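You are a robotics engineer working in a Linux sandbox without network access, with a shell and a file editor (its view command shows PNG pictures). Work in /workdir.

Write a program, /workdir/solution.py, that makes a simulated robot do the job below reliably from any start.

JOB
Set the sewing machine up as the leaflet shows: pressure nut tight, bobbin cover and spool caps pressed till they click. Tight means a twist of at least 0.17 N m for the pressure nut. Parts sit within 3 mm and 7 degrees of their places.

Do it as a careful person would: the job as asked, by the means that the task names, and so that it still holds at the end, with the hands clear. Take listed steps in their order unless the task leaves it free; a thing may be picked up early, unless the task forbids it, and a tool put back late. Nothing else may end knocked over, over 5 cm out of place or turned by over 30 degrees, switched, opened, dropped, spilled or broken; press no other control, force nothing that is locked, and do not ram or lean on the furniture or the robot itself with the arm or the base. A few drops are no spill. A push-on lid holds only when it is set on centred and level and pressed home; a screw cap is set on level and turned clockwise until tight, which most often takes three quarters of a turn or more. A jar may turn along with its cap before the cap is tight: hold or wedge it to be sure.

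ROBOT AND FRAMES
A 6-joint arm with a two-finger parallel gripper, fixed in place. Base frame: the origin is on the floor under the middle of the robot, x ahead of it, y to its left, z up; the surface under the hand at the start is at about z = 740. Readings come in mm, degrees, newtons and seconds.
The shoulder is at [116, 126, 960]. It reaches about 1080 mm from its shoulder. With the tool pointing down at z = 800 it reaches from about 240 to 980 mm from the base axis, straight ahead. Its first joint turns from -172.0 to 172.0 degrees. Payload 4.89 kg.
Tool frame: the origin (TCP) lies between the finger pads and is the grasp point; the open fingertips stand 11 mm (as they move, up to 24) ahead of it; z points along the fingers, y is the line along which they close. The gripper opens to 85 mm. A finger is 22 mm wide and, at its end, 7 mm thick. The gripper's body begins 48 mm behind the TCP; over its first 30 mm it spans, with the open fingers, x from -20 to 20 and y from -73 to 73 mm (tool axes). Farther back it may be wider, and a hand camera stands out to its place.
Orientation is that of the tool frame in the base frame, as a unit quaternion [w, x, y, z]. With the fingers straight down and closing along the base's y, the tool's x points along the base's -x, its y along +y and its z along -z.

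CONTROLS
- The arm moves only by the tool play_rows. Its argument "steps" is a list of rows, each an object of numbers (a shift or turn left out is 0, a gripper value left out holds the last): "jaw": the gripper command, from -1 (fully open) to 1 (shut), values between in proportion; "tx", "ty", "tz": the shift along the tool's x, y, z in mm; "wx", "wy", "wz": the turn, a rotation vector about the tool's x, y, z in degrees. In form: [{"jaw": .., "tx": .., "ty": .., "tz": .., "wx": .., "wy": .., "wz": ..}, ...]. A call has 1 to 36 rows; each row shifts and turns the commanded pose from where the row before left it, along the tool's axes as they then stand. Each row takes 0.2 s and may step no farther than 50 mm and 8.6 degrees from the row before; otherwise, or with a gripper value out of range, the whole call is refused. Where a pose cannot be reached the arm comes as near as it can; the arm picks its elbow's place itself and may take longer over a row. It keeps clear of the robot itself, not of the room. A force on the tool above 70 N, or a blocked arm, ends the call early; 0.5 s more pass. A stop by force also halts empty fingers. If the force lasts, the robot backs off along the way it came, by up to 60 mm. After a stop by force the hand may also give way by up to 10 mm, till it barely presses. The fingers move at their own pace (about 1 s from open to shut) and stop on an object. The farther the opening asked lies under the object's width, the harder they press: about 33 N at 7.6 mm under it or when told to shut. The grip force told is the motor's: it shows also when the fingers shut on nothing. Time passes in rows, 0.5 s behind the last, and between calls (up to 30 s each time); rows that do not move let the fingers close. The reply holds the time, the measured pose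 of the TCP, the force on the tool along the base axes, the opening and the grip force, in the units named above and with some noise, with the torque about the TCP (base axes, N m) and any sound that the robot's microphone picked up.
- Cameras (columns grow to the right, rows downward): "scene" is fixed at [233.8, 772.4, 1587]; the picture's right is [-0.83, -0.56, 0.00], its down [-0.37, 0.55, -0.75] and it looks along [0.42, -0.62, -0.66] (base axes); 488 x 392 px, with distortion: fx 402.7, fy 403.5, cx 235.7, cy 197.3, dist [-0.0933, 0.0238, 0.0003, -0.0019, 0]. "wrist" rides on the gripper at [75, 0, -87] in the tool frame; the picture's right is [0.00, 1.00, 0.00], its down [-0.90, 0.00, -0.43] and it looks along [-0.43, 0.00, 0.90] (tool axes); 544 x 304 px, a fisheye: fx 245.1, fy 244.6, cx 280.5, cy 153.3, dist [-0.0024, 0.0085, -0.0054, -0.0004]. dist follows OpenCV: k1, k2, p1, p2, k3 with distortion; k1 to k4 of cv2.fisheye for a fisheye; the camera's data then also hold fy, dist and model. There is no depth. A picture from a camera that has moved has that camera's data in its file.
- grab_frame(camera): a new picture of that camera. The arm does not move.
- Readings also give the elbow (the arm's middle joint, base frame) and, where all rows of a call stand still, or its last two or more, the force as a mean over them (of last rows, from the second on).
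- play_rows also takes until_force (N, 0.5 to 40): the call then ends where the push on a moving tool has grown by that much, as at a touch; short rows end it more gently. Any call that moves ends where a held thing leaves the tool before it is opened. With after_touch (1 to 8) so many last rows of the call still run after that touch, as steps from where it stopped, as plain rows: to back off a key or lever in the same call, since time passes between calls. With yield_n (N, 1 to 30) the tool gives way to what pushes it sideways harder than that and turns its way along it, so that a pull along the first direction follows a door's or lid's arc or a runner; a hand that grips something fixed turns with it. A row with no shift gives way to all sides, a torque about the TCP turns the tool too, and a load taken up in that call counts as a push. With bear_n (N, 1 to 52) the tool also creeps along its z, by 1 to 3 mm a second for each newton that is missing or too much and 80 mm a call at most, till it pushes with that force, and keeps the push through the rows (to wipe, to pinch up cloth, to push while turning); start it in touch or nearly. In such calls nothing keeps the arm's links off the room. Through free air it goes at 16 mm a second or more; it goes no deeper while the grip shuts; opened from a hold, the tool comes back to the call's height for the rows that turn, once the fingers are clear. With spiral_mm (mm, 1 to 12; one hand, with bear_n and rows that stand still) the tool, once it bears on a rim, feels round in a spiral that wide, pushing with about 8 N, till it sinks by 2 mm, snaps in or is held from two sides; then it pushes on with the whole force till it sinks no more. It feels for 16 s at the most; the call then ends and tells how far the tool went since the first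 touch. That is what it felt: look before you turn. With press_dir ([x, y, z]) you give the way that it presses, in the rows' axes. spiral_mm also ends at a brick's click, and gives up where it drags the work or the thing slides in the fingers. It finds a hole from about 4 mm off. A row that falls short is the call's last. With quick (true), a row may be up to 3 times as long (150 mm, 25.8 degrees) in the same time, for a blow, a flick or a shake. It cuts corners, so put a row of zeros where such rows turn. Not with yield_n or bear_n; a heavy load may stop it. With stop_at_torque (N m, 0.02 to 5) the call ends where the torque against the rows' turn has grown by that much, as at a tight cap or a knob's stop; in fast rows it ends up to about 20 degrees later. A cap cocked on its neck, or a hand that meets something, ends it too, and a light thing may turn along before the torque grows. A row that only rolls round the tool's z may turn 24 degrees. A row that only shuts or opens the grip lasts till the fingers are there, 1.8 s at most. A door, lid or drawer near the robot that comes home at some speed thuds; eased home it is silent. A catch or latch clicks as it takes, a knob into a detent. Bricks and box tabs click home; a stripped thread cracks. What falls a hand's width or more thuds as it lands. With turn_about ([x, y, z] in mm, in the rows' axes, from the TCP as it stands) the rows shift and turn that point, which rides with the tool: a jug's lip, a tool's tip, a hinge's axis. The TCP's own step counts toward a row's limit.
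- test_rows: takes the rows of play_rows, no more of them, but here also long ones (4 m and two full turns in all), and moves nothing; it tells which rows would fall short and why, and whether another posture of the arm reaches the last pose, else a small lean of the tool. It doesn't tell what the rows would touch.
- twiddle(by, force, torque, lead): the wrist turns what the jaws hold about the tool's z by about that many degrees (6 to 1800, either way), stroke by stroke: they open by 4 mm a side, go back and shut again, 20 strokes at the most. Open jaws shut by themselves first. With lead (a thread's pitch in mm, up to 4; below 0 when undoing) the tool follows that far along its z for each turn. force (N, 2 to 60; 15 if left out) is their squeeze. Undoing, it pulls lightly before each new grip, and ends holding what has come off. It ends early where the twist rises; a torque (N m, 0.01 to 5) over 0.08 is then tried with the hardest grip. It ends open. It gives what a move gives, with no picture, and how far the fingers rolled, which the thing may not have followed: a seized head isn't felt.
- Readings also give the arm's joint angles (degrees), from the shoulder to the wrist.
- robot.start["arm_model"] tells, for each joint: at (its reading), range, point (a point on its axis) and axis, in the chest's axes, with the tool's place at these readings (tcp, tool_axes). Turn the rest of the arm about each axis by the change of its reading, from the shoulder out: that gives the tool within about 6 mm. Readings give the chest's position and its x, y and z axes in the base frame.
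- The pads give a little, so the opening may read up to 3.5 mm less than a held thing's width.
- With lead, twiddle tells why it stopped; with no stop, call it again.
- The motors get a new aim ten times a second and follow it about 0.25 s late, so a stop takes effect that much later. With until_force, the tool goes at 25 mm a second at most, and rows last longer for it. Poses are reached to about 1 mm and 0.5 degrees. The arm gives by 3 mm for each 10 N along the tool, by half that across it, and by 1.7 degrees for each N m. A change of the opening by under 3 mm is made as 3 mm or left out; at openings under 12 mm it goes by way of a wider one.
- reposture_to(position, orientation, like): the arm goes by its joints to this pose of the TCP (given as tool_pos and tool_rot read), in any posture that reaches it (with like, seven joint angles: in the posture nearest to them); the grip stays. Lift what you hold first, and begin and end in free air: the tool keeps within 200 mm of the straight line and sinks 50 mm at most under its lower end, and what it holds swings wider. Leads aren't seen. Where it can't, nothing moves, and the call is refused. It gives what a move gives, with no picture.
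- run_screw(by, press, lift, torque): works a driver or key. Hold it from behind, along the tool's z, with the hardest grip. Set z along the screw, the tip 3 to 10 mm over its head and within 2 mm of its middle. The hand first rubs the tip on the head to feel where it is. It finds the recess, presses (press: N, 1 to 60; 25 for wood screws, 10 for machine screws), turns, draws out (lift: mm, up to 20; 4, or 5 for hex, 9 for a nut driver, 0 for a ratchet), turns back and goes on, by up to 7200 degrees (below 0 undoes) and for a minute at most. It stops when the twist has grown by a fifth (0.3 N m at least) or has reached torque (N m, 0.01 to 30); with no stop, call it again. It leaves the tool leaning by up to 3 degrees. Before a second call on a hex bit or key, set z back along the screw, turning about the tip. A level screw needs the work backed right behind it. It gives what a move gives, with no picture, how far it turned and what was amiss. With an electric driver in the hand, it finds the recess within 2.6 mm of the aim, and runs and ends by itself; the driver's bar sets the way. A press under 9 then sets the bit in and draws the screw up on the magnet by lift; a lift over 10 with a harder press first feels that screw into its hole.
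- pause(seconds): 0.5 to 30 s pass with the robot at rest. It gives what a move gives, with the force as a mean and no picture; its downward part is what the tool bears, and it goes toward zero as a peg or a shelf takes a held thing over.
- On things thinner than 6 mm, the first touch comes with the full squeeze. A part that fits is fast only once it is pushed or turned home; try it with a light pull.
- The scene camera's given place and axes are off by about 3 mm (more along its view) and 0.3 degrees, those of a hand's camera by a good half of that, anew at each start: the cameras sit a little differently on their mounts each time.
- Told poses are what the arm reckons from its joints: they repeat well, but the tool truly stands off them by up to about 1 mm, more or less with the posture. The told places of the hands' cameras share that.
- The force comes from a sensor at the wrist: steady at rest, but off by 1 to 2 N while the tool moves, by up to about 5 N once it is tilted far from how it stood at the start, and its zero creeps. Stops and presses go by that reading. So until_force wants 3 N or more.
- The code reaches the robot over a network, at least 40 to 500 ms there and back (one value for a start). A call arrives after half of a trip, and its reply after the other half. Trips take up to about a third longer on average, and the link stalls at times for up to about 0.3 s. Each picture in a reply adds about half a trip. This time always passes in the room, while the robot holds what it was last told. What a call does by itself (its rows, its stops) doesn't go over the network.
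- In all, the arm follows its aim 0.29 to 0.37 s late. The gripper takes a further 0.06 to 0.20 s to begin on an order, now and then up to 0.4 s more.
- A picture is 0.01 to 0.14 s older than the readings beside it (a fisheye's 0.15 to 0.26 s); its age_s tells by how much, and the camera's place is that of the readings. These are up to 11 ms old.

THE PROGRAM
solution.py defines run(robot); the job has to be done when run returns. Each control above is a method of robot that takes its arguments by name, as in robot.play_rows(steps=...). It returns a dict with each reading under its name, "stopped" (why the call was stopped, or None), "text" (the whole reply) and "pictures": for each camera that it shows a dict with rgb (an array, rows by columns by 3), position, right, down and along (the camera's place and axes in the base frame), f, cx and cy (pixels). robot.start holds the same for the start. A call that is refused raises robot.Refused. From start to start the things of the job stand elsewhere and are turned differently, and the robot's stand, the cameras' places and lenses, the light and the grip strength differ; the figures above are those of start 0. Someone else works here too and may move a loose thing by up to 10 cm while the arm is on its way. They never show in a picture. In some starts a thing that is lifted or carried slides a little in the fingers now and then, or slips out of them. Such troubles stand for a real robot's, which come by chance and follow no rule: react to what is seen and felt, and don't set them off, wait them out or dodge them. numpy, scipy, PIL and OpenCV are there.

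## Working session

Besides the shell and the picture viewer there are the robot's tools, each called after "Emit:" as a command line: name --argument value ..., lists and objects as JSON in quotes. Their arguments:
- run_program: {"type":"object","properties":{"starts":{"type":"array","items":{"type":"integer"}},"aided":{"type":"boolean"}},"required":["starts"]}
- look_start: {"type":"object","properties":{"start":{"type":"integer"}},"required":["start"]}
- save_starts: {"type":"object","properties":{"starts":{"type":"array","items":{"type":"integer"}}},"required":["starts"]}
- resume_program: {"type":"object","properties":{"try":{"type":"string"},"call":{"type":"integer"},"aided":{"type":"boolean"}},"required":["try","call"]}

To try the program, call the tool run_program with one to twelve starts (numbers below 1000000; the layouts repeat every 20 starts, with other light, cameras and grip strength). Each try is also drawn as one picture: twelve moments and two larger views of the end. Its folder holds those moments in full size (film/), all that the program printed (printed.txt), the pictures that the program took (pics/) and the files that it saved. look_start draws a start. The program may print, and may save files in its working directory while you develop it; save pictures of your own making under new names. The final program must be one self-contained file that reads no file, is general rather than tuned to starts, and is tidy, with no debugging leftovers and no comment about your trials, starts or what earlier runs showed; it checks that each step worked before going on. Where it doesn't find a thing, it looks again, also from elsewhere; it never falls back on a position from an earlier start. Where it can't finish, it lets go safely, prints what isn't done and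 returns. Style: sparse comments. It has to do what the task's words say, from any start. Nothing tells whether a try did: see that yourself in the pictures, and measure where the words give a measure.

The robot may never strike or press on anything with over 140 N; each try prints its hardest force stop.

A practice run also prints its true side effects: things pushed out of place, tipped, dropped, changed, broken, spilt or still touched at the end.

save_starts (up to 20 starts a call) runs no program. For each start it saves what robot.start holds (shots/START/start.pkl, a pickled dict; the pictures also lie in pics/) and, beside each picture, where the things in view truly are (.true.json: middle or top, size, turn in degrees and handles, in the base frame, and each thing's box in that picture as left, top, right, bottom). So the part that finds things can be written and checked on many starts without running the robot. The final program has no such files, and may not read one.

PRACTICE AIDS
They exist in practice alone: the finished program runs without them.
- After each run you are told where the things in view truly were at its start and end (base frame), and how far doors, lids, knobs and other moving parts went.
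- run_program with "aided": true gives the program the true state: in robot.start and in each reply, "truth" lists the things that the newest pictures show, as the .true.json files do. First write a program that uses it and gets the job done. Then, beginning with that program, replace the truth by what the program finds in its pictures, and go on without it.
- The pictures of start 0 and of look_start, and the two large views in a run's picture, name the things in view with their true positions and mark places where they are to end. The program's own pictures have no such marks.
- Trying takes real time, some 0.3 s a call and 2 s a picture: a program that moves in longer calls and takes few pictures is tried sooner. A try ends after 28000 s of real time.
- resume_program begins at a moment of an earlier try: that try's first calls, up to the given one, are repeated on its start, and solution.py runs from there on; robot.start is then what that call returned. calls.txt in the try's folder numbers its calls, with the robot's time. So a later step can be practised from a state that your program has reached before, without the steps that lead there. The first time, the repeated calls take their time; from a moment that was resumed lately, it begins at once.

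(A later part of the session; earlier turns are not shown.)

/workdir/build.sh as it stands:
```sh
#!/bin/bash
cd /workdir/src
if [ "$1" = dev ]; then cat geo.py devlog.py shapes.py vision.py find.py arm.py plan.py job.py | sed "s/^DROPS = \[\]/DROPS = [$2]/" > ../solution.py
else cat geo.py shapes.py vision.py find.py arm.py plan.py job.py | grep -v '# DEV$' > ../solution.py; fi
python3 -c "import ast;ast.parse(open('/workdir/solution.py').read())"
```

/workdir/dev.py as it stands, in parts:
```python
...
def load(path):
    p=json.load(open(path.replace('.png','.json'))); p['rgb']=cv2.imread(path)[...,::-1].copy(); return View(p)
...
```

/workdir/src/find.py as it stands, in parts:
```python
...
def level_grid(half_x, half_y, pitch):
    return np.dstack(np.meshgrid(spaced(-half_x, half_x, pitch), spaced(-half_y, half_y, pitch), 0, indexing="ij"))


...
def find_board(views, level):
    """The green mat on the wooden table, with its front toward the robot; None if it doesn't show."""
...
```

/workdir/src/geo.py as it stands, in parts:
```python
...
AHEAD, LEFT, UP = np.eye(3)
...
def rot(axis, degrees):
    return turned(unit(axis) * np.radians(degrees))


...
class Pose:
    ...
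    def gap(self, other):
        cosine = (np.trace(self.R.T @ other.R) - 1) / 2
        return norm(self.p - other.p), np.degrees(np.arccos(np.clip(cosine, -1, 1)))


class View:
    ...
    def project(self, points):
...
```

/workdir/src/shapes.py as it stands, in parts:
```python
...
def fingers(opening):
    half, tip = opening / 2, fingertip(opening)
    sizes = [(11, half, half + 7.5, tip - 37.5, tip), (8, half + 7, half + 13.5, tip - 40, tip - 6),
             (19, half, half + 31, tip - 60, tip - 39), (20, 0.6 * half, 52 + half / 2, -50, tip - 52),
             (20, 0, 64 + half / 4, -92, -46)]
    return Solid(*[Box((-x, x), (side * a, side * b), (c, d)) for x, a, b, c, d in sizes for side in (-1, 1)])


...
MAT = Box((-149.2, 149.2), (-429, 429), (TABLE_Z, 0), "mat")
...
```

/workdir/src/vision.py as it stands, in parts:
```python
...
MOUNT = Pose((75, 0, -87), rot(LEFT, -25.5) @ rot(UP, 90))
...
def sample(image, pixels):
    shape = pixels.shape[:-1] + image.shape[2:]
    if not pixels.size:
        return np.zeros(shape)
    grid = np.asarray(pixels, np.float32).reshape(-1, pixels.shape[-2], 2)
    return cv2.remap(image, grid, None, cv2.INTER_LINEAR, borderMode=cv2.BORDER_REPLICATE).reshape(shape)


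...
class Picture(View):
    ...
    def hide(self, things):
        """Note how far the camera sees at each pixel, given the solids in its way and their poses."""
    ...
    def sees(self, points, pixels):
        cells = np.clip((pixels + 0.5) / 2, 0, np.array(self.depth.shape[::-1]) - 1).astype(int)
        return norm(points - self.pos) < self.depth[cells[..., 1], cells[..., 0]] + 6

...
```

```bash
cd /workdir && rm -rf bak/src_021 && cp -r src bak/src_021 && bash build.sh && wc -l solution.py && grep -n -E "LOG|DEV|pickle|open\(|truth|INJECT|DROPS" solution.py; awk 'length>120' solution.py | wc -l; python3 -m pyflakes solution.py 2>&1 | head; grep -n "#" solution.py | grep -v -- "-----"; md5sum solution.py; cp solution.py bak/final_021.py
```

```text
1720 solution.py
0
python3.13: No module named pyflakes
311:# The board's and the machine's frames: origin in the middle of the mat, x to the rear, y toward the needle.
343:    width: float  # between the fingers
344:    holds: list  # a height on its axis, and how far the fingertips reach past that point
345:    max_pitch: float = 20  # between the tool and its axis as it goes into its seat
346:    stances: tuple = (0, 35, 90)  # tilts at which it may be let go on the mat
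354:        self.convincing = 0.28 if "chrome" in self.paints else 0.5  # the likeness that it takes to believe in one
403:    entry: float  # height of the part's foot where it meets its seat
404:    release: float  # where the fingers let go
429:# From log red, green and blue to brightness, red against green, and green against blue.
489:        cool = red - 1.15 * yellow  # nil on both the mat and the table
687:ODD = 0.05  # the doubt about a way of lying that only a fall would lead to
688:UPTURNED = {CASE: 0.12, NUT: -0.06, CAP: ODD}  # the plainer face of a part matches its other face too
711:        self.leaflet = board @ Pose((160, 275, TABLE_Z), rot(LEFT, 30))  # as near as it can stand, till it is seen
804:                        score = min(score, 0.7)  # its plain underside matches its top as well
857:GIVE = 0.4  # mm that the arm yields for each newton
858:MAST = -65, -150  # a post on the robot's own stand
1023:    take: Pose  # the tool at the grasp
1024:    held: Part  # the part in the tool's frame
1026:    direct: bool  # on to the seat, or first to a free spot for a better grip
1209:        # Of a part that has toppled off the mat, the end toward the mat is its foot.
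1247:TIGHT = 0.25  # N m
1250:# Tool positions over the board, with a heading and a pitch.
1264:        self.leads = {kind: [] for kind in KINDS}  # where such parts were last known to be
1433:            take += -1.3 * UP  # right down to the surface, or the fingers ride over it
a6c93d9e93754f9c76dae131be67b650  solution.py
```

Emit:
run_program --starts '[89,90,91,92,93,94,95,96,97,98]'

```text
start 89: the program ran to its end; ended at 926 s after 410 calls; force stops 0; side effects: none; picture: runs/021_start89/film.png
truly, at the start (base frame, mm): bobbin case middle [85.0, 983.0, 757.0], turned 159.0 degrees; full bobbin middle [1.0, 841.0, 756.0], turned -132.0 degrees; empty bobbin middle [168.0, 779.0, 756.0], turned -11.0 degrees; presser spring middle [124.0, 796.0, 760.0], turned -65.0 degrees; spool felt middle [448.0, 398.0, 761.0], turned -45.0 degrees; teal spool middle [585.0, 490.0, 771.0], turned -89.0 degrees; spool pin middle [578.0, 331.0, 786.0], turned -45.0 degrees; spool felt middle [497.0, 349.0, 761.0], turned -45.0 degrees; pink spool middle [544.0, 296.0, 771.0], turned 81.0 degrees; bobbin cover middle [84.0, 860.0, 761.0], turned 148.0 degrees; pressure nut middle [238.0, 837.0, 757.0], turned -82.0 degrees; spool cap middle [480.0, 665.0, 757.0], turned 92.0 degrees; spool cap middle [554.0, 591.0, 757.0], turned -93.0 degrees; sewing machine middle [336.0, 630.0, 872.0], turned -45.0 degrees
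truly, at the end (base frame, mm): empty bobbin middle [426.0, 552.0, 973.0], turned -86.0 degrees; presser spring middle [298.0, 679.0, 972.0], turned -97.0 degrees; teal spool middle [345.0, 632.0, 996.0], turned -45.0 degrees; pink spool middle [387.0, 592.0, 996.0], turned 140.0 degrees; bobbin cover middle [250.0, 727.0, 793.0], turned -45.0 degrees; pressure nut middle [299.0, 679.0, 989.0], turned -70.0 degrees; spool cap middle [386.0, 591.0, 1026.0], turned 91.0 degrees; spool cap middle [345.0, 632.0, 1026.0], turned -104.0 degrees; sewing machine middle [336.0, 631.0, 872.0], turned -45.0 degrees; sewing machine board middle [335.0, 632.0, 753.0], turned -45.0 degrees
The sewing machine is set up.

start 90: the program ran to its end; ended at 897 s after 383 calls; force stops 0; side effects: none; picture: runs/021_start90/film.png
truly, at the start (base frame, mm): bobbin case middle [483.0, -136.0, 757.0], turned -157.0 degrees; full bobbin middle [704.0, -310.0, 756.0], turned 125.0 degrees; empty bobbin middle [633.0, -15.0, 756.0], turned -73.0 degrees; presser spring middle [844.0, -132.0, 760.0], turned -44.0 degrees; spool pin middle [246.0, -635.0, 786.0], turned -135.0 degrees; spool felt middle [257.0, -448.0, 761.0], turned -135.0 degrees; teal spool middle [313.0, -671.0, 771.0], turned 105.0 degrees; spool pin middle [190.0, -578.0, 786.0], turned -135.0 degrees; spool felt middle [207.0, -497.0, 761.0], turned -135.0 degrees; pink spool middle [190.0, -430.0, 771.0], turned -10.0 degrees; bobbin cover middle [659.0, -154.0, 756.0], turned 136.0 degrees; pressure nut middle [757.0, -85.0, 757.0], turned 90.0 degrees; spool cap middle [310.0, -332.0, 757.0], turned -89.0 degrees; spool cap middle [235.0, -597.0, 757.0], turned -4.0 degrees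; sewing machine middle [489.0, -335.0, 872.0], turned -135.0 degrees
truly, at the end (base frame, mm): empty bobbin middle [410.0, -426.0, 973.0], turned -118.0 degrees; presser spring middle [538.0, -297.0, 972.0], turned -54.0 degrees; teal spool middle [491.0, -346.0, 996.0], turned 156.0 degrees; pink spool middle [449.0, -387.0, 996.0], turned 47.0 degrees; bobbin cover middle [586.0, -250.0, 793.0], turned 45.0 degrees; pressure nut middle [538.0, -298.0, 989.0], turned -138.0 degrees; spool cap middle [450.0, -386.0, 1026.0], turned -89.0 degrees; spool cap middle [491.0, -345.0, 1026.0], turned 39.0 degrees; sewing machine middle [489.0, -336.0, 872.0], turned -135.0 degrees; sewing machine board middle [490.0, -334.0, 753.0], turned -135.0 degrees
bobbin case: stopped in row 28: the held thing left the tool; the commanded pose is now the measured one
The sewing machine is set up.

start 91: the program ran to its end; ended at 899 s after 404 calls; force stops 0; side effects: none; picture: runs/021_start91/film.png
truly, at the start (base frame, mm): bobbin case middle [723.0, -227.0, 757.0], turned 153.0 degrees; full bobbin middle [638.0, -260.0, 756.0], turned 66.0 degrees; empty bobbin middle [658.0, -209.0, 756.0], turned 116.0 degrees; presser spring middle [631.0, -339.0, 760.0], turned 70.0 degrees; spool pin middle [211.0, -812.0, 786.0], turned -135.0 degrees; spool felt middle [221.0, -624.0, 761.0], turned -135.0 degrees; teal spool middle [288.0, -745.0, 771.0], turned 55.0 degrees; spool pin middle [154.0, -755.0, 786.0], turned -135.0 degrees; spool felt middle [172.0, -674.0, 761.0], turned -135.0 degrees; pink spool middle [359.0, -807.0, 771.0], turned 133.0 degrees; bobbin cover middle [674.0, -165.0, 756.0], turned -77.0 degrees; pressure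 nut middle [583.0, -193.0, 757.0], turned 55.0 degrees; spool cap middle [130.0, -712.0, 757.0], turned 92.0 degrees; spool cap middle [95.0, -752.0, 757.0], turned 113.0 degrees; sewing machine middle [454.0, -512.0, 872.0], turned -135.0 degrees
truly, at the end (base frame, mm): empty bobbin middle [375.0, -603.0, 973.0], turned 74.0 degrees; presser spring middle [503.0, -475.0, 972.0], turned 58.0 degrees; teal spool middle [456.0, -522.0, 996.0], turned 45.0 degrees; pink spool middle [414.0, -563.0, 996.0], turned 105.0 degrees; bobbin cover middle [550.0, -427.0, 793.0], turned -135.0 degrees; pressure nut middle [502.0, -475.0, 989.0], turned -153.0 degrees; spool cap middle [455.0, -522.0, 1026.0], turned 119.0 degrees; spool cap middle [414.0, -563.0, 1026.0], turned 142.0 degrees; sewing machine middle [454.0, -512.0, 872.0], turned -135.0 degrees; sewing machine board middle [455.0, -511.0, 753.0], turned -135.0 degrees
teal spool: it isn't in the fingers as it should be
spool cap: stopped in row 6: the held thing left the tool; the commanded pose is now the measured one
The sewing machine is set up.

start 92: the program ran to its end; ended at 19 s after 10 calls; force stops 0; side effects: none; picture: runs/021_start92/film.png
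truly, at the start (base frame, mm): bobbin case middle [800.0, -132.0, 757.0], turned -19.0 degrees; full bobbin middle [971.0, -160.0, 756.0], turned 80.0 degrees; empty bobbin middle [675.0, -97.0, 756.0], turned -81.0 degrees; presser spring middle [844.0, -68.0, 760.0], turned -67.0 degrees; spool felt middle [398.0, -448.0, 761.0], turned -135.0 degrees; teal spool middle [420.0, -496.0, 771.0], turned 97.0 degrees; spool felt middle [349.0, -497.0, 761.0], turned -135.0 degrees; pink spool middle [319.0, -386.0, 754.0], turned 44.0 degrees; bobbin cover middle [912.0, -38.0, 756.0], turned 45.0 degrees; pressure nut middle [629.0, -158.0, 757.0], turned -106.0 degrees; spool cap middle [558.0, -630.0, 754.0], turned -15.0 degrees; spool cap middle [306.0, -614.0, 757.0], turned 137.0 degrees
truly, at the end (base frame, mm): bobbin case middle [800.0, -132.0, 757.0], turned -19.0 degrees; full bobbin middle [971.0, -160.0, 756.0], turned 80.0 degrees; empty bobbin middle [675.0, -97.0, 756.0], turned -81.0 degrees; presser spring middle [844.0, -68.0, 760.0], turned -67.0 degrees; spool felt middle [398.0, -448.0, 761.0], turned -135.0 degrees; teal spool middle [420.0, -496.0, 771.0], turned 97.0 degrees; spool felt middle [349.0, -497.0, 761.0], turned -135.0 degrees; pink spool middle [319.0, -386.0, 754.0], turned 44.0 degrees; bobbin cover middle [912.0, -38.0, 756.0], turned 45.0 degrees; pressure nut middle [629.0, -158.0, 757.0], turned -106.0 degrees; spool cap middle [558.0, -630.0, 754.0], turned -15.0 degrees; spool cap middle [306.0, -614.0, 757.0], turned 137.0 degrees
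Stopped: the sewing machine wasn't found
Not done: bobbin case, full bobbin, bobbin cover, presser spring, pressure nut, empty bobbin, spool pin, spool pin, spool felt, spool felt, teal spool, pink spool, spool cap, spool cap

start 93: the program ran to its end; ended at 995 s after 409 calls; force stops 0; side effects: none; picture: runs/021_start93/film.png
truly, at the start (base frame, mm): bobbin case middle [506.0, 749.0, 757.0], turned 14.0 degrees; full bobbin middle [486.0, 400.0, 756.0], turned 81.0 degrees; empty bobbin middle [601.0, 607.0, 756.0], turned 46.0 degrees; spool felt middle [548.0, 115.0, 761.0], turned -90.0 degrees; teal spool middle [750.0, -96.0, 754.0], turned 0.0 degrees; spool felt middle [548.0, 45.0, 761.0], turned -90.0 degrees; pink spool middle [491.0, 22.0, 771.0], turned 131.0 degrees; bobbin cover middle [635.0, 772.0, 756.0], turned -159.0 degrees; pressure nut middle [721.0, 655.0, 757.0], turned -151.0 degrees; spool cap middle [722.0, 141.0, 757.0], turned 13.0 degrees; spool cap middle [777.0, 30.0, 757.0], turned 55.0 degrees
truly, at the end (base frame, mm): empty bobbin middle [641.0, 239.0, 973.0], turned -30.0 degrees; teal spool middle [641.0, 353.0, 996.0], turned 15.0 degrees; pink spool middle [641.0, 295.0, 996.0], turned 178.0 degrees; bobbin cover middle [641.0, 487.0, 793.0], turned 90.0 degrees; pressure nut middle [641.0, 419.0, 989.0], turned 114.0 degrees; spool cap middle [641.0, 353.0, 1026.0], turned -45.0 degrees; spool cap middle [641.0, 295.0, 1026.0], turned 86.0 degrees; sewing machine middle [633.0, 358.0, 872.0], turned -90.0 degrees; sewing machine board middle [633.0, 360.0, 753.0], turned -90.0 degrees
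The sewing machine is set up.

start 94: the program ran to its end; ended at 961 s after 450 calls; force stops 0; side effects: none; picture: runs/021_start94/film.png
truly, at the start (base frame, mm): bobbin case middle [565.0, 403.0, 757.0], turned -114.0 degrees; full bobbin middle [713.0, 218.0, 756.0], turned 3.0 degrees; empty bobbin middle [493.0, -35.0, 756.0], turned -100.0 degrees; presser spring middle [505.0, 149.0, 760.0], turned -122.0 degrees; spool pin middle [673.0, -375.0, 786.0], turned -90.0 degrees; spool felt middle [548.0, -235.0, 761.0], turned -90.0 degrees; teal spool middle [639.0, -416.0, 771.0], turned 124.0 degrees; spool pin middle [593.0, -375.0, 786.0], turned -90.0 degrees; spool felt middle [548.0, -305.0, 761.0], turned -90.0 degrees; pink spool middle [495.0, -278.0, 771.0], turned -41.0 degrees; bobbin cover middle [568.0, 259.0, 756.0], turned -116.0 degrees; pressure nut middle [717.0, 287.0, 757.0], turned -125.0 degrees; spool cap middle [677.0, -293.0, 757.0], turned 0.0 degrees; spool cap middle [766.0, -354.0, 757.0], turned 37.0 degrees; sewing machine middle [633.0, 8.0, 872.0], turned -90.0 degrees
truly, at the end (base frame, mm): empty bobbin middle [641.0, -111.0, 973.0], turned -117.0 degrees; presser spring middle [641.0, 69.0, 972.0], turned -137.0 degrees; teal spool middle [642.0, 3.0, 996.0], turned -159.0 degrees; pink spool middle [641.0, -55.0, 996.0], turned -58.0 degrees; bobbin cover middle [641.0, 137.0, 793.0], turned 90.0 degrees; pressure nut middle [641.0, 69.0, 989.0], turned 77.0 degrees; spool cap middle [642.0, 3.0, 1026.0], turned 28.0 degrees; spool cap middle [641.0, -55.0, 1026.0], turned 68.0 degrees; sewing machine middle [633.0, 8.0, 872.0], turned -90.0 degrees; sewing machine board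 middle [633.0, 10.0, 753.0], turned -90.0 degrees
The sewing machine is set up.

start 95: the program ran to its end; ended at 1085 s after 402 calls; force stops 0; side effects: none; picture: runs/021_start95/film.png
truly, at the start (base frame, mm): bobbin case middle [855.0, 246.0, 757.0], turned -154.0 degrees; full bobbin middle [637.0, 147.0, 756.0], turned -143.0 degrees; empty bobbin middle [587.0, 201.0, 756.0], turned 125.0 degrees; presser spring middle [606.0, -25.0, 760.0], turned -109.0 degrees; spool pin middle [773.0, -475.0, 786.0], turned -90.0 degrees; spool felt middle [648.0, -335.0, 761.0], turned -90.0 degrees; teal spool middle [546.0, -269.0, 754.0], turned 88.0 degrees; spool pin middle [693.0, -475.0, 786.0], turned -90.0 degrees; spool felt middle [648.0, -405.0, 761.0], turned -90.0 degrees; pink spool middle [728.0, -399.0, 771.0], turned -145.0 degrees; bobbin cover middle [778.0, 133.0, 756.0], turned 165.0 degrees; pressure nut middle [655.0, 320.0, 757.0], turned -25.0 degrees; spool cap middle [893.0, -315.0, 753.0], turned -26.0 degrees; spool cap middle [729.0, -483.0, 757.0], turned -165.0 degrees; sewing machine middle [733.0, -92.0, 872.0], turned -90.0 degrees
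truly, at the end (base frame, mm): empty bobbin middle [741.0, -211.0, 973.0], turned 92.0 degrees; presser spring middle [742.0, -31.0, 972.0], turned -112.0 degrees; teal spool middle [741.0, -97.0, 996.0], turned -45.0 degrees; pink spool middle [740.0, -155.0, 996.0], turned -151.0 degrees; bobbin cover middle [741.0, 37.0, 793.0], turned 90.0 degrees; pressure nut middle [741.0, -31.0, 989.0], turned -108.0 degrees; spool cap middle [741.0, -155.0, 1026.0], turned -30.0 degrees; spool cap middle [741.0, -97.0, 1026.0], turned -150.0 degrees; sewing machine middle [733.0, -92.0, 872.0], turned -90.0 degrees; sewing machine board middle [733.0, -90.0, 753.0], turned -90.0 degrees
The sewing machine is set up.

start 96: the program ran to its end; ended at 1054 s after 416 calls; force stops 0; side effects: none; picture: runs/021_start96/film.png
truly, at the start (base frame, mm): bobbin case middle [421.0, -354.0, 757.0], turned -152.0 degrees; full bobbin middle [441.0, -303.0, 751.0], turned -150.0 degrees; empty bobbin middle [833.0, -160.0, 756.0], turned 150.0 degrees; spool pin middle [281.0, -741.0, 786.0], turned -135.0 degrees; spool felt middle [292.0, -554.0, 761.0], turned -135.0 degrees; teal spool middle [238.0, -808.0, 755.0], turned 140.0 degrees; spool felt middle [243.0, -603.0, 761.0], turned -135.0 degrees; pink spool middle [163.0, -642.0, 771.0], turned 33.0 degrees; bobbin cover middle [793.0, -201.0, 762.0], turned 121.0 degrees; pressure nut middle [892.0, -221.0, 757.0], turned 159.0 degrees; spool cap middle [339.0, -765.0, 757.0], turned 5.0 degrees; spool cap middle [221.0, -538.0, 757.0], turned 39.0 degrees; sewing machine middle [524.0, -442.0, 872.0], turned -135.0 degrees
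truly, at the end (base frame, mm): empty bobbin middle [445.0, -532.0, 973.0], turned 120.0 degrees; presser spring middle [573.0, -404.0, 972.0], turned -154.0 degrees; teal spool middle [526.0, -452.0, 996.0], turned -179.0 degrees; pink spool middle [486.0, -493.0, 996.0], turned 16.0 degrees; bobbin cover middle [621.0, -357.0, 793.0], turned 45.0 degrees; pressure nut middle [573.0, -405.0, 989.0], turned -39.0 degrees; spool cap middle [526.0, -451.0, 1026.0], turned 22.0 degrees; spool cap middle [485.0, -492.0, 1026.0], turned 68.0 degrees; sewing machine middle [524.0, -442.0, 872.0], turned -135.0 degrees; sewing machine board middle [525.0, -441.0, 753.0], turned -135.0 degrees
The sewing machine is set up.

start 97: the program ran to its end; ended at 1063 s after 397 calls; force stops 0; side effects: none; picture: runs/021_start97/film.png
truly, at the start (base frame, mm): bobbin case middle [592.0, -114.0, 757.0], turned -149.0 degrees; full bobbin middle [289.0, -354.0, 756.0], turned 62.0 degrees; empty bobbin middle [496.0, -265.0, 756.0], turned 50.0 degrees; spool pin middle [140.0, -741.0, 786.0], turned -135.0 degrees; spool felt middle [151.0, -554.0, 761.0], turned -135.0 degrees; teal spool middle [243.0, -391.0, 771.0], turned 150.0 degrees; spool pin middle [84.0, -684.0, 786.0], turned -135.0 degrees; spool felt middle [101.0, -603.0, 761.0], turned -135.0 degrees; pink spool middle [316.0, -765.0, 754.0], turned 39.0 degrees; bobbin cover middle [518.0, -84.0, 754.0], turned -47.0 degrees; pressure nut middle [583.0, -180.0, 757.0], turned -146.0 degrees; spool cap middle [196.0, -699.0, 757.0], turned 85.0 degrees; spool cap middle [190.0, -791.0, 757.0], turned -33.0 degrees; sewing machine middle [383.0, -442.0, 872.0], turned -135.0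 degrees; sewing machine board middle [384.0, -440.0, 753.0], turned -135.0 degrees
truly, at the end (base frame, mm): empty bobbin middle [304.0, -532.0, 973.0], turned -54.0 degrees; presser spring middle [432.0, -405.0, 972.0], turned -155.0 degrees; teal spool middle [385.0, -452.0, 996.0], turned 120.0 degrees; pink spool middle [344.0, -493.0, 996.0], turned 60.0 degrees; bobbin cover middle [480.0, -357.0, 793.0], turned -135.0 degrees; pressure nut middle [432.0, -405.0, 989.0], turned 0.0 degrees; spool cap middle [344.0, -493.0, 1026.0], turned 99.0 degrees; spool cap middle [385.0, -452.0, 1026.0], turned -4.0 degrees; sewing machine middle [383.0, -442.0, 872.0], turned -135.0 degrees; sewing machine board middle [384.0, -441.0, 753.0], turned -135.0 degrees
The sewing machine is set up.

start 98: the program ran to its end; ended at 1049 s after 427 calls; force stops 0; side effects: none; picture: runs/021_start98/film.png
truly, at the start (base frame, mm): bobbin case middle [476.0, -199.0, 755.0], turned -8.0 degrees; full bobbin middle [711.0, -369.0, 756.0], turned -102.0 degrees; empty bobbin middle [550.0, -273.0, 756.0], turned 108.0 degrees; presser spring middle [605.0, -317.0, 760.0], turned 12.0 degrees; spool pin middle [140.0, -812.0, 786.0], turned -135.0 degrees; spool felt middle [151.0, -624.0, 761.0], turned -135.0 degrees; teal spool middle [316.0, -764.0, 771.0], turned 53.0 degrees; spool pin middle [84.0, -755.0, 786.0], turned -135.0 degrees; spool felt middle [101.0, -674.0, 761.0], turned -135.0 degrees; pink spool middle [228.0, -477.0, 771.0], turned 175.0 degrees; bobbin cover middle [580.0, -153.0, 756.0], turned -175.0 degrees; pressure nut middle [603.0, -259.0, 757.0], turned 49.0 degrees; spool cap middle [165.0, -509.0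, 754.0], turned 105.0 degrees; spool cap middle [60.0, -608.0, 753.0], turned 72.0 degrees
truly, at the end (base frame, mm): empty bobbin middle [304.0, -603.0, 973.0], turned 77.0 degrees; presser spring middle [431.0, -475.0, 972.0], turned -67.0 degrees; teal spool middle [385.0, -523.0, 996.0], turned 22.0 degrees; pink spool middle [344.0, -563.0, 996.0], turned 143.0 degrees; bobbin cover middle [480.0, -427.0, 793.0], turned 45.0 degrees; pressure nut middle [431.0, -475.0, 989.0], turned -150.0 degrees; spool cap middle [344.0, -563.0, 1026.0], turned 111.0 degrees; spool cap middle [385.0, -522.0, 1026.0], turned 62.0 degrees; sewing machine middle [383.0, -512.0, 872.0], turned -135.0 degrees; sewing machine board middle [384.0, -511.0, 753.0], turned -135.0 degrees
The sewing machine is set up.
```

```bash
cd /workdir && ls runs/021_start92 runs/021_start92/pics; cat runs/021_start92/calls.txt | cut -c1-150; python3 - <<'E'
import cv2,glob,numpy as np
fs=sorted(glob.glob('runs/021_start92/pics/*.png'))
S=[cv2.imread(f) for f in fs if 'scene' in f]; W=[cv2.imread(f) for f in fs if 'wrist' in f]
print([s.shape for s in S],[w.shape for w in W])
def pad(i): return cv2.copyMakeBorder(i,0,400-i.shape[0],0,550-i.shape[1],0)
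I=[pad(i) for i in (S[:1]+S[-1:]+W)][:6]
while len(I)<6: I.append(I[0]*0)
cv2.imwrite('v/a.png',np.vstack([np.hstack(I[:3]),np.hstack(I[3:])]))
E
```

```text
runs/021_start92:
calls.txt
film
film.png
pics
printed.txt
solution.py

runs/021_start92/pics:
000_scene.json
000_scene.png
000_wrist.json
000_wrist.png
001_wrist.json
001_wrist.png
003_scene.json
003_scene.png
004_wrist.json
004_wrist.png
007_scene.json
007_scene.png
008_wrist.json
008_wrist.png
011_scene.json
011_scene.png
012_wrist.json
012_wrist.png
1 0.2 s grab_frame
2 5.0 s play_rows
3 5.2 s grab_frame
4 5.6 s grab_frame
5 10.6 s play_rows
6 10.8 s grab_frame
7 11.2 s grab_frame
8 18.0 s play_rows
9 18.2 s grab_frame
10 18.6 s grab_frame
[(392, 488, 3), (392, 488, 3), (392, 488, 3), (392, 488, 3)] [(304, 544, 3), (304, 544, 3), (304, 544, 3), (304, 544, 3), (304, 544, 3)]
```

View /workdir/v/a.png

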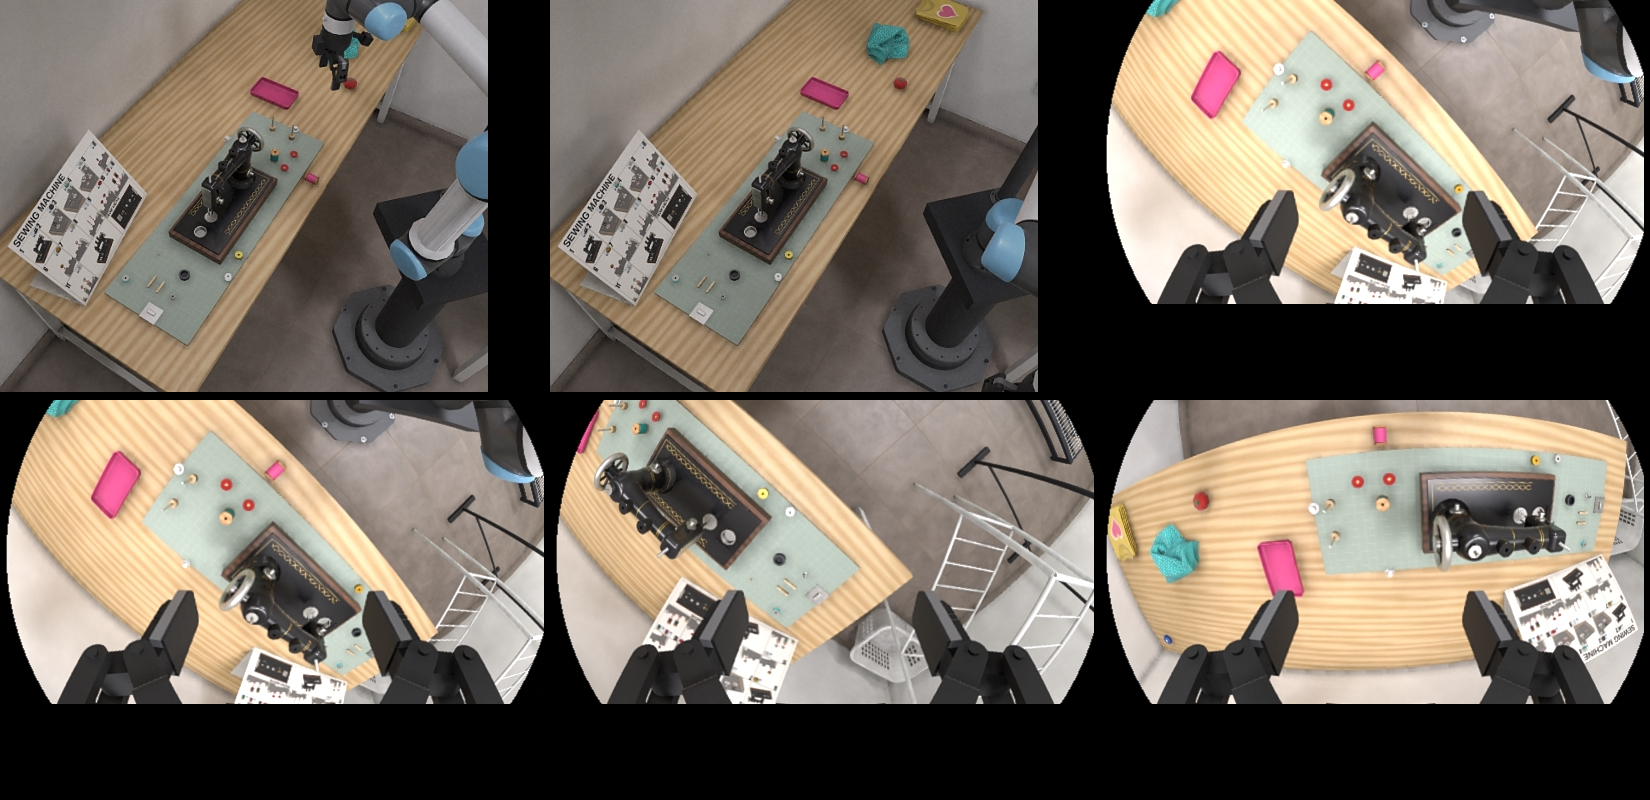

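```bash
cd /workdir && export OMP_NUM_THREADS=1 OPENBLAS_NUM_THREADS=1 && cat runs/021_start92/pics/000_wrist.json | head -c 700; echo; cat dev.py | head -50; ls shots | tr '\n' ' '; ls shots/$(ls shots | head -1)/ shots/$(ls shots | head -1)/pics; cat layouts.txt | head -30
```

```text
{"position": [261.3, -374.7, 1308.1], "right": [-0.001, 1.0, -0.0019], "down": [0.8999, 0.0016, 0.436], "along": [0.436, -0.0013, -0.8999], "f": 245.1, "cx": 280.5, "cy": 153.3, "fy": 244.6, "dist": [-0.0024, 0.0085, -0.0054, -0.0004], "model": "fisheye", "age_s": 0.18}
import sys,json,pickle,glob,os
sys.path.insert(0,'/workdir/src')
from geo import *
np.set_printoptions(precision=2,suppress=True,linewidth=160)
def load(path):
    p=json.load(open(path.replace('.png','.json'))); p['rgb']=cv2.imread(path)[...,::-1].copy(); return View(p)
def tri(obs):
    A=np.zeros((3,3));b=np.zeros(3)
    for v,px in obs:
        d=v.rays(px);P=np.eye(3)-np.outer(d,d);A+=P;b+=P@v.pos
    x=np.linalg.solve(A,b)
    return x,[float(np.linalg.norm(v.project(x)-px).round(2)) for v,px in obs]
def sheet(ims,cols,out,scale=1,labels=None):
    ims=[cv2.resize(np.ascontiguousarray(i),None,fx=scale,fy=scale,interpolation=cv2.INTER_CUBIC if scale>1 else cv2.INTER_AREA) for i in ims]
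    h=max(i.shape[0] for i in ims);w=max(i.shape[1] for i in ims)
    S=np.zeros((h*((len(ims)+cols-1)//cols),w*cols,3),np.uint8)
    for k,i in enumerate(ims):
        if i.ndim==2:i=np.dstack([i]*3)
        if labels: cv2.putText(i,str(labels[k]),(3,14),0,0.5,(255,255,0),1)
        S[k//cols*h:k//cols*h+i.shape[0],k%cols*w:k%cols*w+i.shape[1]]=i
    cv2.imwrite(out,S[...,::-1])
def lp(f):
    r,p=pickle.load(open(f,'rb')); v=View(p); v.r=r; v.tp=np.array(r['tool_pos']); v.tR=Rotation.from_quat(np.roll(r['tool_rot'],-1)).as_matrix(); return v
def ortho(v,o,ex,ey,xr,yr,res,grid=10):
    X,Y=np.meshgrid(np.arange(xr[0],xr[1],res),np.arange(yr[0],yr[1],res))
    px=v.project(o+X[...,None]*np.array(ex)+Y[...,None]*np.array(ey)).astype(np.float32)
    im=cv2.remap(v.rgb,px[...,0],px[...,1],cv2.INTER_CUBIC)
    im=(255*(im/255.)**.7).astype(np.uint8)
    if grid:
        for x in range(int(np.ceil(xr[0]/grid))*grid,int(xr[1]),grid):
            for y in range(int(np.ceil(yr[0]/grid))*grid,int(yr[1]),grid):
                cv2.circle(im,(int(round((x-xr[0])/res)),int(round((y-yr[0])/res))),2 if x%(5*grid)==0 and y%(5*grid)==0 else 1,(255,0,0) if x==0 or y==0 else (0,255,255),-1)
    return im
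def lp(f):
    r,p=pickle.load(open(f,'rb'))
    if p['rgb'].ndim<3: p['rgb']=cv2.imdecode(p['rgb'],1)
    v=View(p); v.r=r; v.pic=p; v.tp=np.array(r['tool_pos']); v.tR=Rotation.from_quat(np.roll(r['tool_rot'],-1)).as_matrix(); return v
RUNS=sorted(glob.glob('/workdir/runs/009_start*')+glob.glob('/workdir/runs/011_start*'))
def st(r): return pickle.load(open(r+'/start.pkl','rb'))
def pics(r): return [lp(f) for f in sorted(glob.glob(r+'/s[0-9]*.pkl'))]
def partlist(r):
    f=r+'/log.txt' if os.path.exists(r+'/log.txt') else r+'/printed.txt'
    out=[]
    for l in open(f):
        if l.startswith('PART'):
            a,b=l.split('|'); a=a.split(); out.append((int(a[1]),' '.join(a[2:]),np.array(b.split(),float)))
    return out
def crop(v,p,half,im=None):
    c=v.project(p); im=v.rgb if im is None else im
    k=im.shape[0]/v.rgb.shape[0]
0 1 10 11 12 13 14 15 16 17 18 19 2 3 4 5 6 7 8 9 shots/0/:
pics
start.pkl

shots/0/pics:
000_scene.json
000_scene.png
000_scene.true.json
000_wrist.json
000_wrist.png
000_wrist.true.json
== 0 [484.2, -41.1, 1193.3] [0.1, -0.0, 960.0] [ 233.8  772.4 1587. ] (392, 488, 3) (304, 544, 3) 245.1 15
    bobbin case [527, 270, 757] [32, 32, 14] 96 0 [750, 764] 
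    bobbin cover [678, 440, 756] [48, 52, 13] 93 0 [750, 763] 
    empty bobbin [596, 386, 756] [21, 21, 12] 173 0 [750, 761] 
    full bobbin [522, 400, 756] [21, 21, 12] -116 0 [750, 761] 
    pink spool [821, -262, 754] [30, 30, 43] -84 90 [736, 773] 
    presser spring [770, 409, 760] [12, 12, 20] 8 0 [750, 770] 
    pressure nut [762, 224, 757] [25, 25, 14] 77 0 [750, 764] 
    sewing machine [633, 58, 872] [357, 190, 245] -90 0 [750, 995] 
    spool cap [549, -343, 757] [27, 27, 15] 166 0 [750, 765] 
    spool cap [598, -226, 757] [27, 27, 15] 178 0 [750, 765] 
    spool felt [548, -255, 761] [28, 28, 4] -90 0 [759, 763] 
    spool felt [548, -185, 761] [28, 28, 4] -90 0 [759, 763] 
    spool pin [593, -325, 786] [6, 6, 72] -90 0 [750, 822] 
    spool pin [673, -325, 786] [6, 6, 72] -90 0 [750, 822] 
    teal spool [722, -202, 771] [30, 30, 43] -106 0 [750, 793] 
== 1 [547.3, 118.5, 1216.0] [0.1, 0.0, 959.9] [ 205.   502.3 1738. ] (392, 488, 3) (304, 544, 3) 245.1 15
    bobbin case [646, 170, 757] [32, 32, 14] 76 0 [750, 764] 
    bobbin cover [511, 172, 756] [48, 52, 13] 74 0 [750, 763] 
    empty bobbin [539, 114, 756] [21, 21, 12] 33 0 [750, 761] 
    full bobbin [547, 225, 756] [21, 21, 12] -56 0 [750, 761] 
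    pink spool [724, -224, 771] [30, 30, 43] 74 0 [750, 793] 
    presser spring [469, 21, 760] [12, 12, 20] 4 0 [750, 770] 
    pressure nut [706, 191, 757] [25, 25, 14] -144 0 [750, 764] 
    sewing machine [583, -92, 872] [357, 190, 245] -90 0 [750, 995] 
    spool cap [450, -173, 757] [27, 27, 15] -28 0 [750, 765] 
    spool cap [680, -489, 757] [27, 27, 15] 51 0 [750, 765] 
    spool felt [498, -405, 761] [28, 28, 4] -90 0 [759, 763] 
    spool felt [498, -335, 761] [28, 28, 4] -90 0 [759, 763] 
    spool pin [543, -475, 786] [6, 6, 72] -90 0 [750, 822] 
```

Emit:
save_starts --starts '[92,501,502,503,504,505,506,507,508,509,510,511,512,513,514,515,516,517,518,519]'

```text
shots/92: start.pkl, pics/000_scene.true.json, pics/000_wrist.true.json
shots/501: start.pkl, pics/000_scene.true.json, pics/000_wrist.true.json
shots/502: start.pkl, pics/000_scene.true.json, pics/000_wrist.true.json
shots/503: start.pkl, pics/000_scene.true.json, pics/000_wrist.true.json
shots/504: start.pkl, pics/000_scene.true.json, pics/000_wrist.true.json
shots/505: start.pkl, pics/000_scene.true.json, pics/000_wrist.true.json
shots/506: start.pkl, pics/000_scene.true.json, pics/000_wrist.true.json
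shots/507: start.pkl, pics/000_scene.true.json, pics/000_wrist.true.json
shots/508: start.pkl, pics/000_scene.true.json, pics/000_wrist.true.json
shots/509: start.pkl, pics/000_scene.true.json, pics/000_wrist.true.json
shots/510: start.pkl, pics/000_scene.true.json, pics/000_wrist.true.json
shots/511: start.pkl, pics/000_scene.true.json, pics/000_wrist.true.json
shots/512: start.pkl, pics/000_scene.true.json, pics/000_wrist.true.json
shots/513: start.pkl, pics/000_scene.true.json, pics/000_wrist.true.json
shots/514: start.pkl, pics/000_scene.true.json, pics/000_wrist.true.json
shots/515: start.pkl, pics/000_scene.true.json, pics/000_wrist.true.json
shots/516: start.pkl, pics/000_scene.true.json, pics/000_wrist.true.json
shots/517: start.pkl, pics/000_scene.true.json, pics/000_wrist.true.json
shots/518: start.pkl, pics/000_scene.true.json, pics/000_wrist.true.json
shots/519: start.pkl, pics/000_scene.true.json, pics/000_wrist.true.json
```

Emit:
save_starts --starts '[520,521,522,523,524,525,526,527,528,529,530,531,532,533,534,535,536,537,538,539]'

```text
shots/520: start.pkl, pics/000_scene.true.json, pics/000_wrist.true.json
shots/521: start.pkl, pics/000_scene.true.json, pics/000_wrist.true.json
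shots/522: start.pkl, pics/000_scene.true.json, pics/000_wrist.true.json
shots/523: start.pkl, pics/000_scene.true.json, pics/000_wrist.true.json
shots/524: start.pkl, pics/000_scene.true.json, pics/000_wrist.true.json
shots/525: start.pkl, pics/000_scene.true.json, pics/000_wrist.true.json
shots/526: start.pkl, pics/000_scene.true.json, pics/000_wrist.true.json
shots/527: start.pkl, pics/000_scene.true.json, pics/000_wrist.true.json
shots/528: start.pkl, pics/000_scene.true.json, pics/000_wrist.true.json
shots/529: start.pkl, pics/000_scene.true.json, pics/000_wrist.true.json
shots/530: start.pkl, pics/000_scene.true.json, pics/000_wrist.true.json
shots/531: start.pkl, pics/000_scene.true.json, pics/000_wrist.true.json
shots/532: start.pkl, pics/000_scene.true.json, pics/000_wrist.true.json
shots/533: start.pkl, pics/000_scene.true.json, pics/000_wrist.true.json
shots/534: start.pkl, pics/000_scene.true.json, pics/000_wrist.true.json
shots/535: start.pkl, pics/000_scene.true.json, pics/000_wrist.true.json
shots/536: start.pkl, pics/000_scene.true.json, pics/000_wrist.true.json
shots/537: start.pkl, pics/000_scene.true.json, pics/000_wrist.true.json
shots/538: start.pkl, pics/000_scene.true.json, pics/000_wrist.true.json
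shots/539: start.pkl, pics/000_scene.true.json, pics/000_wrist.true.json
```

Emit:
save_starts --starts '[540,541,542,543,544,545,546,547,548,549,550,551,552,553,554,555,556,557,558,559]'

```text
shots/540: start.pkl, pics/000_scene.true.json, pics/000_wrist.true.json
shots/541: start.pkl, pics/000_scene.true.json, pics/000_wrist.true.json
shots/542: start.pkl, pics/000_scene.true.json, pics/000_wrist.true.json
shots/543: start.pkl, pics/000_scene.true.json, pics/000_wrist.true.json
shots/544: start.pkl, pics/000_scene.true.json, pics/000_wrist.true.json
shots/545: start.pkl, pics/000_scene.true.json, pics/000_wrist.true.json
shots/546: start.pkl, pics/000_scene.true.json, pics/000_wrist.true.json
shots/547: start.pkl, pics/000_scene.true.json, pics/000_wrist.true.json
shots/548: start.pkl, pics/000_scene.true.json, pics/000_wrist.true.json
shots/549: start.pkl, pics/000_scene.true.json, pics/000_wrist.true.json
shots/550: start.pkl, pics/000_scene.true.json, pics/000_wrist.true.json
shots/551: start.pkl, pics/000_scene.true.json, pics/000_wrist.true.json
shots/552: start.pkl, pics/000_scene.true.json, pics/000_wrist.true.json
shots/553: start.pkl, pics/000_scene.true.json, pics/000_wrist.true.json
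shots/554: start.pkl, pics/000_scene.true.json, pics/000_wrist.true.json
shots/555: start.pkl, pics/000_scene.true.json, pics/000_wrist.true.json
shots/556: start.pkl, pics/000_scene.true.json, pics/000_wrist.true.json
shots/557: start.pkl, pics/000_scene.true.json, pics/000_wrist.true.json
shots/558: start.pkl, pics/000_scene.true.json, pics/000_wrist.true.json
shots/559: start.pkl, pics/000_scene.true.json, pics/000_wrist.true.json
```

Emit:
save_starts --starts '[560,561,562,563,564,565,566,567,568,569,570,571,572,573,574,575,576,577,578,579]'

```text
shots/560: start.pkl, pics/000_scene.true.json, pics/000_wrist.true.json
shots/561: start.pkl, pics/000_scene.true.json, pics/000_wrist.true.json
shots/562: start.pkl, pics/000_scene.true.json, pics/000_wrist.true.json
shots/563: start.pkl, pics/000_scene.true.json, pics/000_wrist.true.json
shots/564: start.pkl, pics/000_scene.true.json, pics/000_wrist.true.json
shots/565: start.pkl, pics/000_scene.true.json, pics/000_wrist.true.json
shots/566: start.pkl, pics/000_scene.true.json, pics/000_wrist.true.json
shots/567: start.pkl, pics/000_scene.true.json, pics/000_wrist.true.json
shots/568: start.pkl, pics/000_scene.true.json, pics/000_wrist.true.json
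shots/569: start.pkl, pics/000_scene.true.json, pics/000_wrist.true.json
shots/570: start.pkl, pics/000_scene.true.json, pics/000_wrist.true.json
shots/571: start.pkl, pics/000_scene.true.json, pics/000_wrist.true.json
shots/572: start.pkl, pics/000_scene.true.json, pics/000_wrist.true.json
shots/573: start.pkl, pics/000_scene.true.json, pics/000_wrist.true.json
shots/574: start.pkl, pics/000_scene.true.json, pics/000_wrist.true.json
shots/575: start.pkl, pics/000_scene.true.json, pics/000_wrist.true.json
shots/576: start.pkl, pics/000_scene.true.json, pics/000_wrist.true.json
shots/577: start.pkl, pics/000_scene.true.json, pics/000_wrist.true.json
shots/578: start.pkl, pics/000_scene.true.json, pics/000_wrist.true.json
shots/579: start.pkl, pics/000_scene.true.json, pics/000_wrist.true.json
```

Emit:
save_starts --starts '[580,581,582,583,584,585,586,587,588,589,590,591,592,593,594,595,596,597,598,599]'

```text
shots/580: start.pkl, pics/000_scene.true.json, pics/000_wrist.true.json
shots/581: start.pkl, pics/000_scene.true.json, pics/000_wrist.true.json
shots/582: start.pkl, pics/000_scene.true.json, pics/000_wrist.true.json
shots/583: start.pkl, pics/000_scene.true.json, pics/000_wrist.true.json
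shots/584: start.pkl, pics/000_scene.true.json, pics/000_wrist.true.json
shots/585: start.pkl, pics/000_scene.true.json, pics/000_wrist.true.json
shots/586: start.pkl, pics/000_scene.true.json, pics/000_wrist.true.json
shots/587: start.pkl, pics/000_scene.true.json, pics/000_wrist.true.json
shots/588: start.pkl, pics/000_scene.true.json, pics/000_wrist.true.json
shots/589: start.pkl, pics/000_scene.true.json, pics/000_wrist.true.json
shots/590: start.pkl, pics/000_scene.true.json, pics/000_wrist.true.json
shots/591: start.pkl, pics/000_scene.true.json, pics/000_wrist.true.json
shots/592: start.pkl, pics/000_scene.true.json, pics/000_wrist.true.json
shots/593: start.pkl, pics/000_scene.true.json, pics/000_wrist.true.json
shots/594: start.pkl, pics/000_scene.true.json, pics/000_wrist.true.json
shots/595: start.pkl, pics/000_scene.true.json, pics/000_wrist.true.json
shots/596: start.pkl, pics/000_scene.true.json, pics/000_wrist.true.json
shots/597: start.pkl, pics/000_scene.true.json, pics/000_wrist.true.json
shots/598: start.pkl, pics/000_scene.true.json, pics/000_wrist.true.json
shots/599: start.pkl, pics/000_scene.true.json, pics/000_wrist.true.json
```

```bash
cd /workdir && export OMP_NUM_THREADS=1 OPENBLAS_NUM_THREADS=1 && cat > t_board.py <<'E'
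from mods import *
import mods,multiprocessing
S=sorted(int(s) for s in os.listdir('shots'))
TB={}
for s in S:
    for f in glob.glob(f'shots/{s}/pics/*.true.json'):
        T=json.load(open(f)); T=T if isinstance(T,list) else next(v for v in T.values() if isinstance(v,list))
        for t in T:
            if t['name']=='sewing machine':
                c=t.get('centre') or t['middle']; TB[s%20]=Pose([*c[:2],750],rot(UP,t['yaw']+90))@Pose((0,2,0))
for r in glob.glob('runs/01[3-9]*/cal.pkl'):
    TB.setdefault(int(r.split('start')[1].split('/')[0])%20,Pose(*pickle.load(open(r,'rb'))[0][1]))
def views(s):
    st=pickle.load(open(f'shots/{s}/start.pkl','rb')); a,w=[Picture(st['pictures'][k]) for k in ('scene','wrist')]
    w.hide([(fingers(85),w.told@MOUNT.inverse)]); return a,w
def go(s):
    vs=views(s); B=TB[s%20]; V=[]; mods.LOG=lambda *a:V.append(a[1])
    b=find_board(vs,750); out=[s,V[0],*(b.gap(B) if b else (999,999))]
    g=level_grid(190,470,8).reshape(-1,3); off=(abs(g[:,:2])-MAT.high[:2]).max(1)
    for v in vs:
        for m in (off<-8)&(off>-45),off>10:
            p=B(g[m]); q=v.project(p); t=sample(v.tone,q)[v.sees(p,q)]
            out+=list(np.median(t,0)) if len(t) else [np.nan]*3
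    return out
if __name__=='__main__':
    with multiprocessing.Pool(2) as pool: A=np.array(pool.map(go,S))
    np.save('board.npy',A)
    print(len(A),'cols: start votes off askew | scene mat, table | wrist mat, table')
    print(A[np.argsort(A[:,1])[:10]]); print(A[np.argsort(-A[:,2])[:5],:4]); print(np.nanpercentile(A,[0,5,50,95,100],axis=0))
E
time python3 t_board.py
```

```text
120 cols: start votes off askew | scene mat, table | wrist mat, table
[[527.     0.11 999.   999.     5.15  -0.03   0.02   5.18   0.18   0.2    5.22  -0.06   0.04   5.25   0.15   0.22]
 [ 92.     0.16 999.   999.     5.03  -0.04   0.05   5.06   0.16   0.22   5.46  -0.05   0.05   5.51   0.08   0.21]
 [555.     0.41   4.43   0.13   5.22  -0.03   0.07   5.23   0.18   0.25   5.21  -0.06   0.04   5.23   0.14   0.21]
 [582.     0.42   7.08   0.09   5.04  -0.07   0.06   5.08   0.14   0.24   5.22  -0.04   0.05   5.28   0.16   0.21]
 [575.     0.46  12.7    0.06   5.2   -0.01   0.08   5.23   0.19   0.25   5.22  -0.05   0.05   5.26   0.14   0.22]
 [532.     0.47   8.05   0.08   5.07  -0.05   0.05   5.1    0.16   0.23   5.14  -0.08   0.05   5.16   0.12   0.21]
 [590.     0.48   2.03   0.13   5.35  -0.08   0.06   5.35   0.12   0.22   5.32  -0.07   0.07   5.36   0.11   0.22]
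 [567.     0.51   5.13   0.29   5.11  -0.04   0.07   5.16   0.16   0.25   5.12  -0.02   0.07   5.18   0.19   0.26]
 [509.     0.52   6.11   0.56   5.21  -0.02   0.08   5.22   0.19   0.26   5.14  -0.07   0.05   5.21   0.12   0.21]
 [560.     0.54   2.1    0.11   5.08  -0.07   0.07   5.1    0.14   0.25   5.22  -0.06   0.05   5.27   0.13   0.21]]
[[ 92.     0.16 999.   999.  ]
 [527.     0.11 999.   999.  ]
 [  5.     0.76  15.55   0.22]
 [572.     0.76  13.72   0.2 ]
 [575.     0.46  12.7    0.06]]
[[  0.     0.11   0.24   0.     4.92  -0.14   0.02   4.95   0.08   0.2    4.93  -0.11   0.04   4.96   0.08   0.2 ]
 [  5.95   0.48   1.01   0.01   4.98  -0.09   0.06   5.     0.12   0.23   5.02  -0.09   0.05   5.08   0.11   0.21]
 [539.5    0.75   3.94   0.12   5.12  -0.04   0.11   5.16   0.16   0.29   5.17  -0.05   0.1    5.23   0.15   0.28]
 [593.05   0.86  10.68   0.59   5.3    0.01   0.15   5.34   0.21   0.33   5.34  -0.     0.15   5.39   0.2    0.32]
 [599.     0.91 999.   999.     5.35   0.03   0.17   5.37   0.23   0.35   5.46   0.19   0.22   5.51   0.38   0.4 ]]
real	0m56.810s
user	1m49.168s
sys	0m1.365s
```

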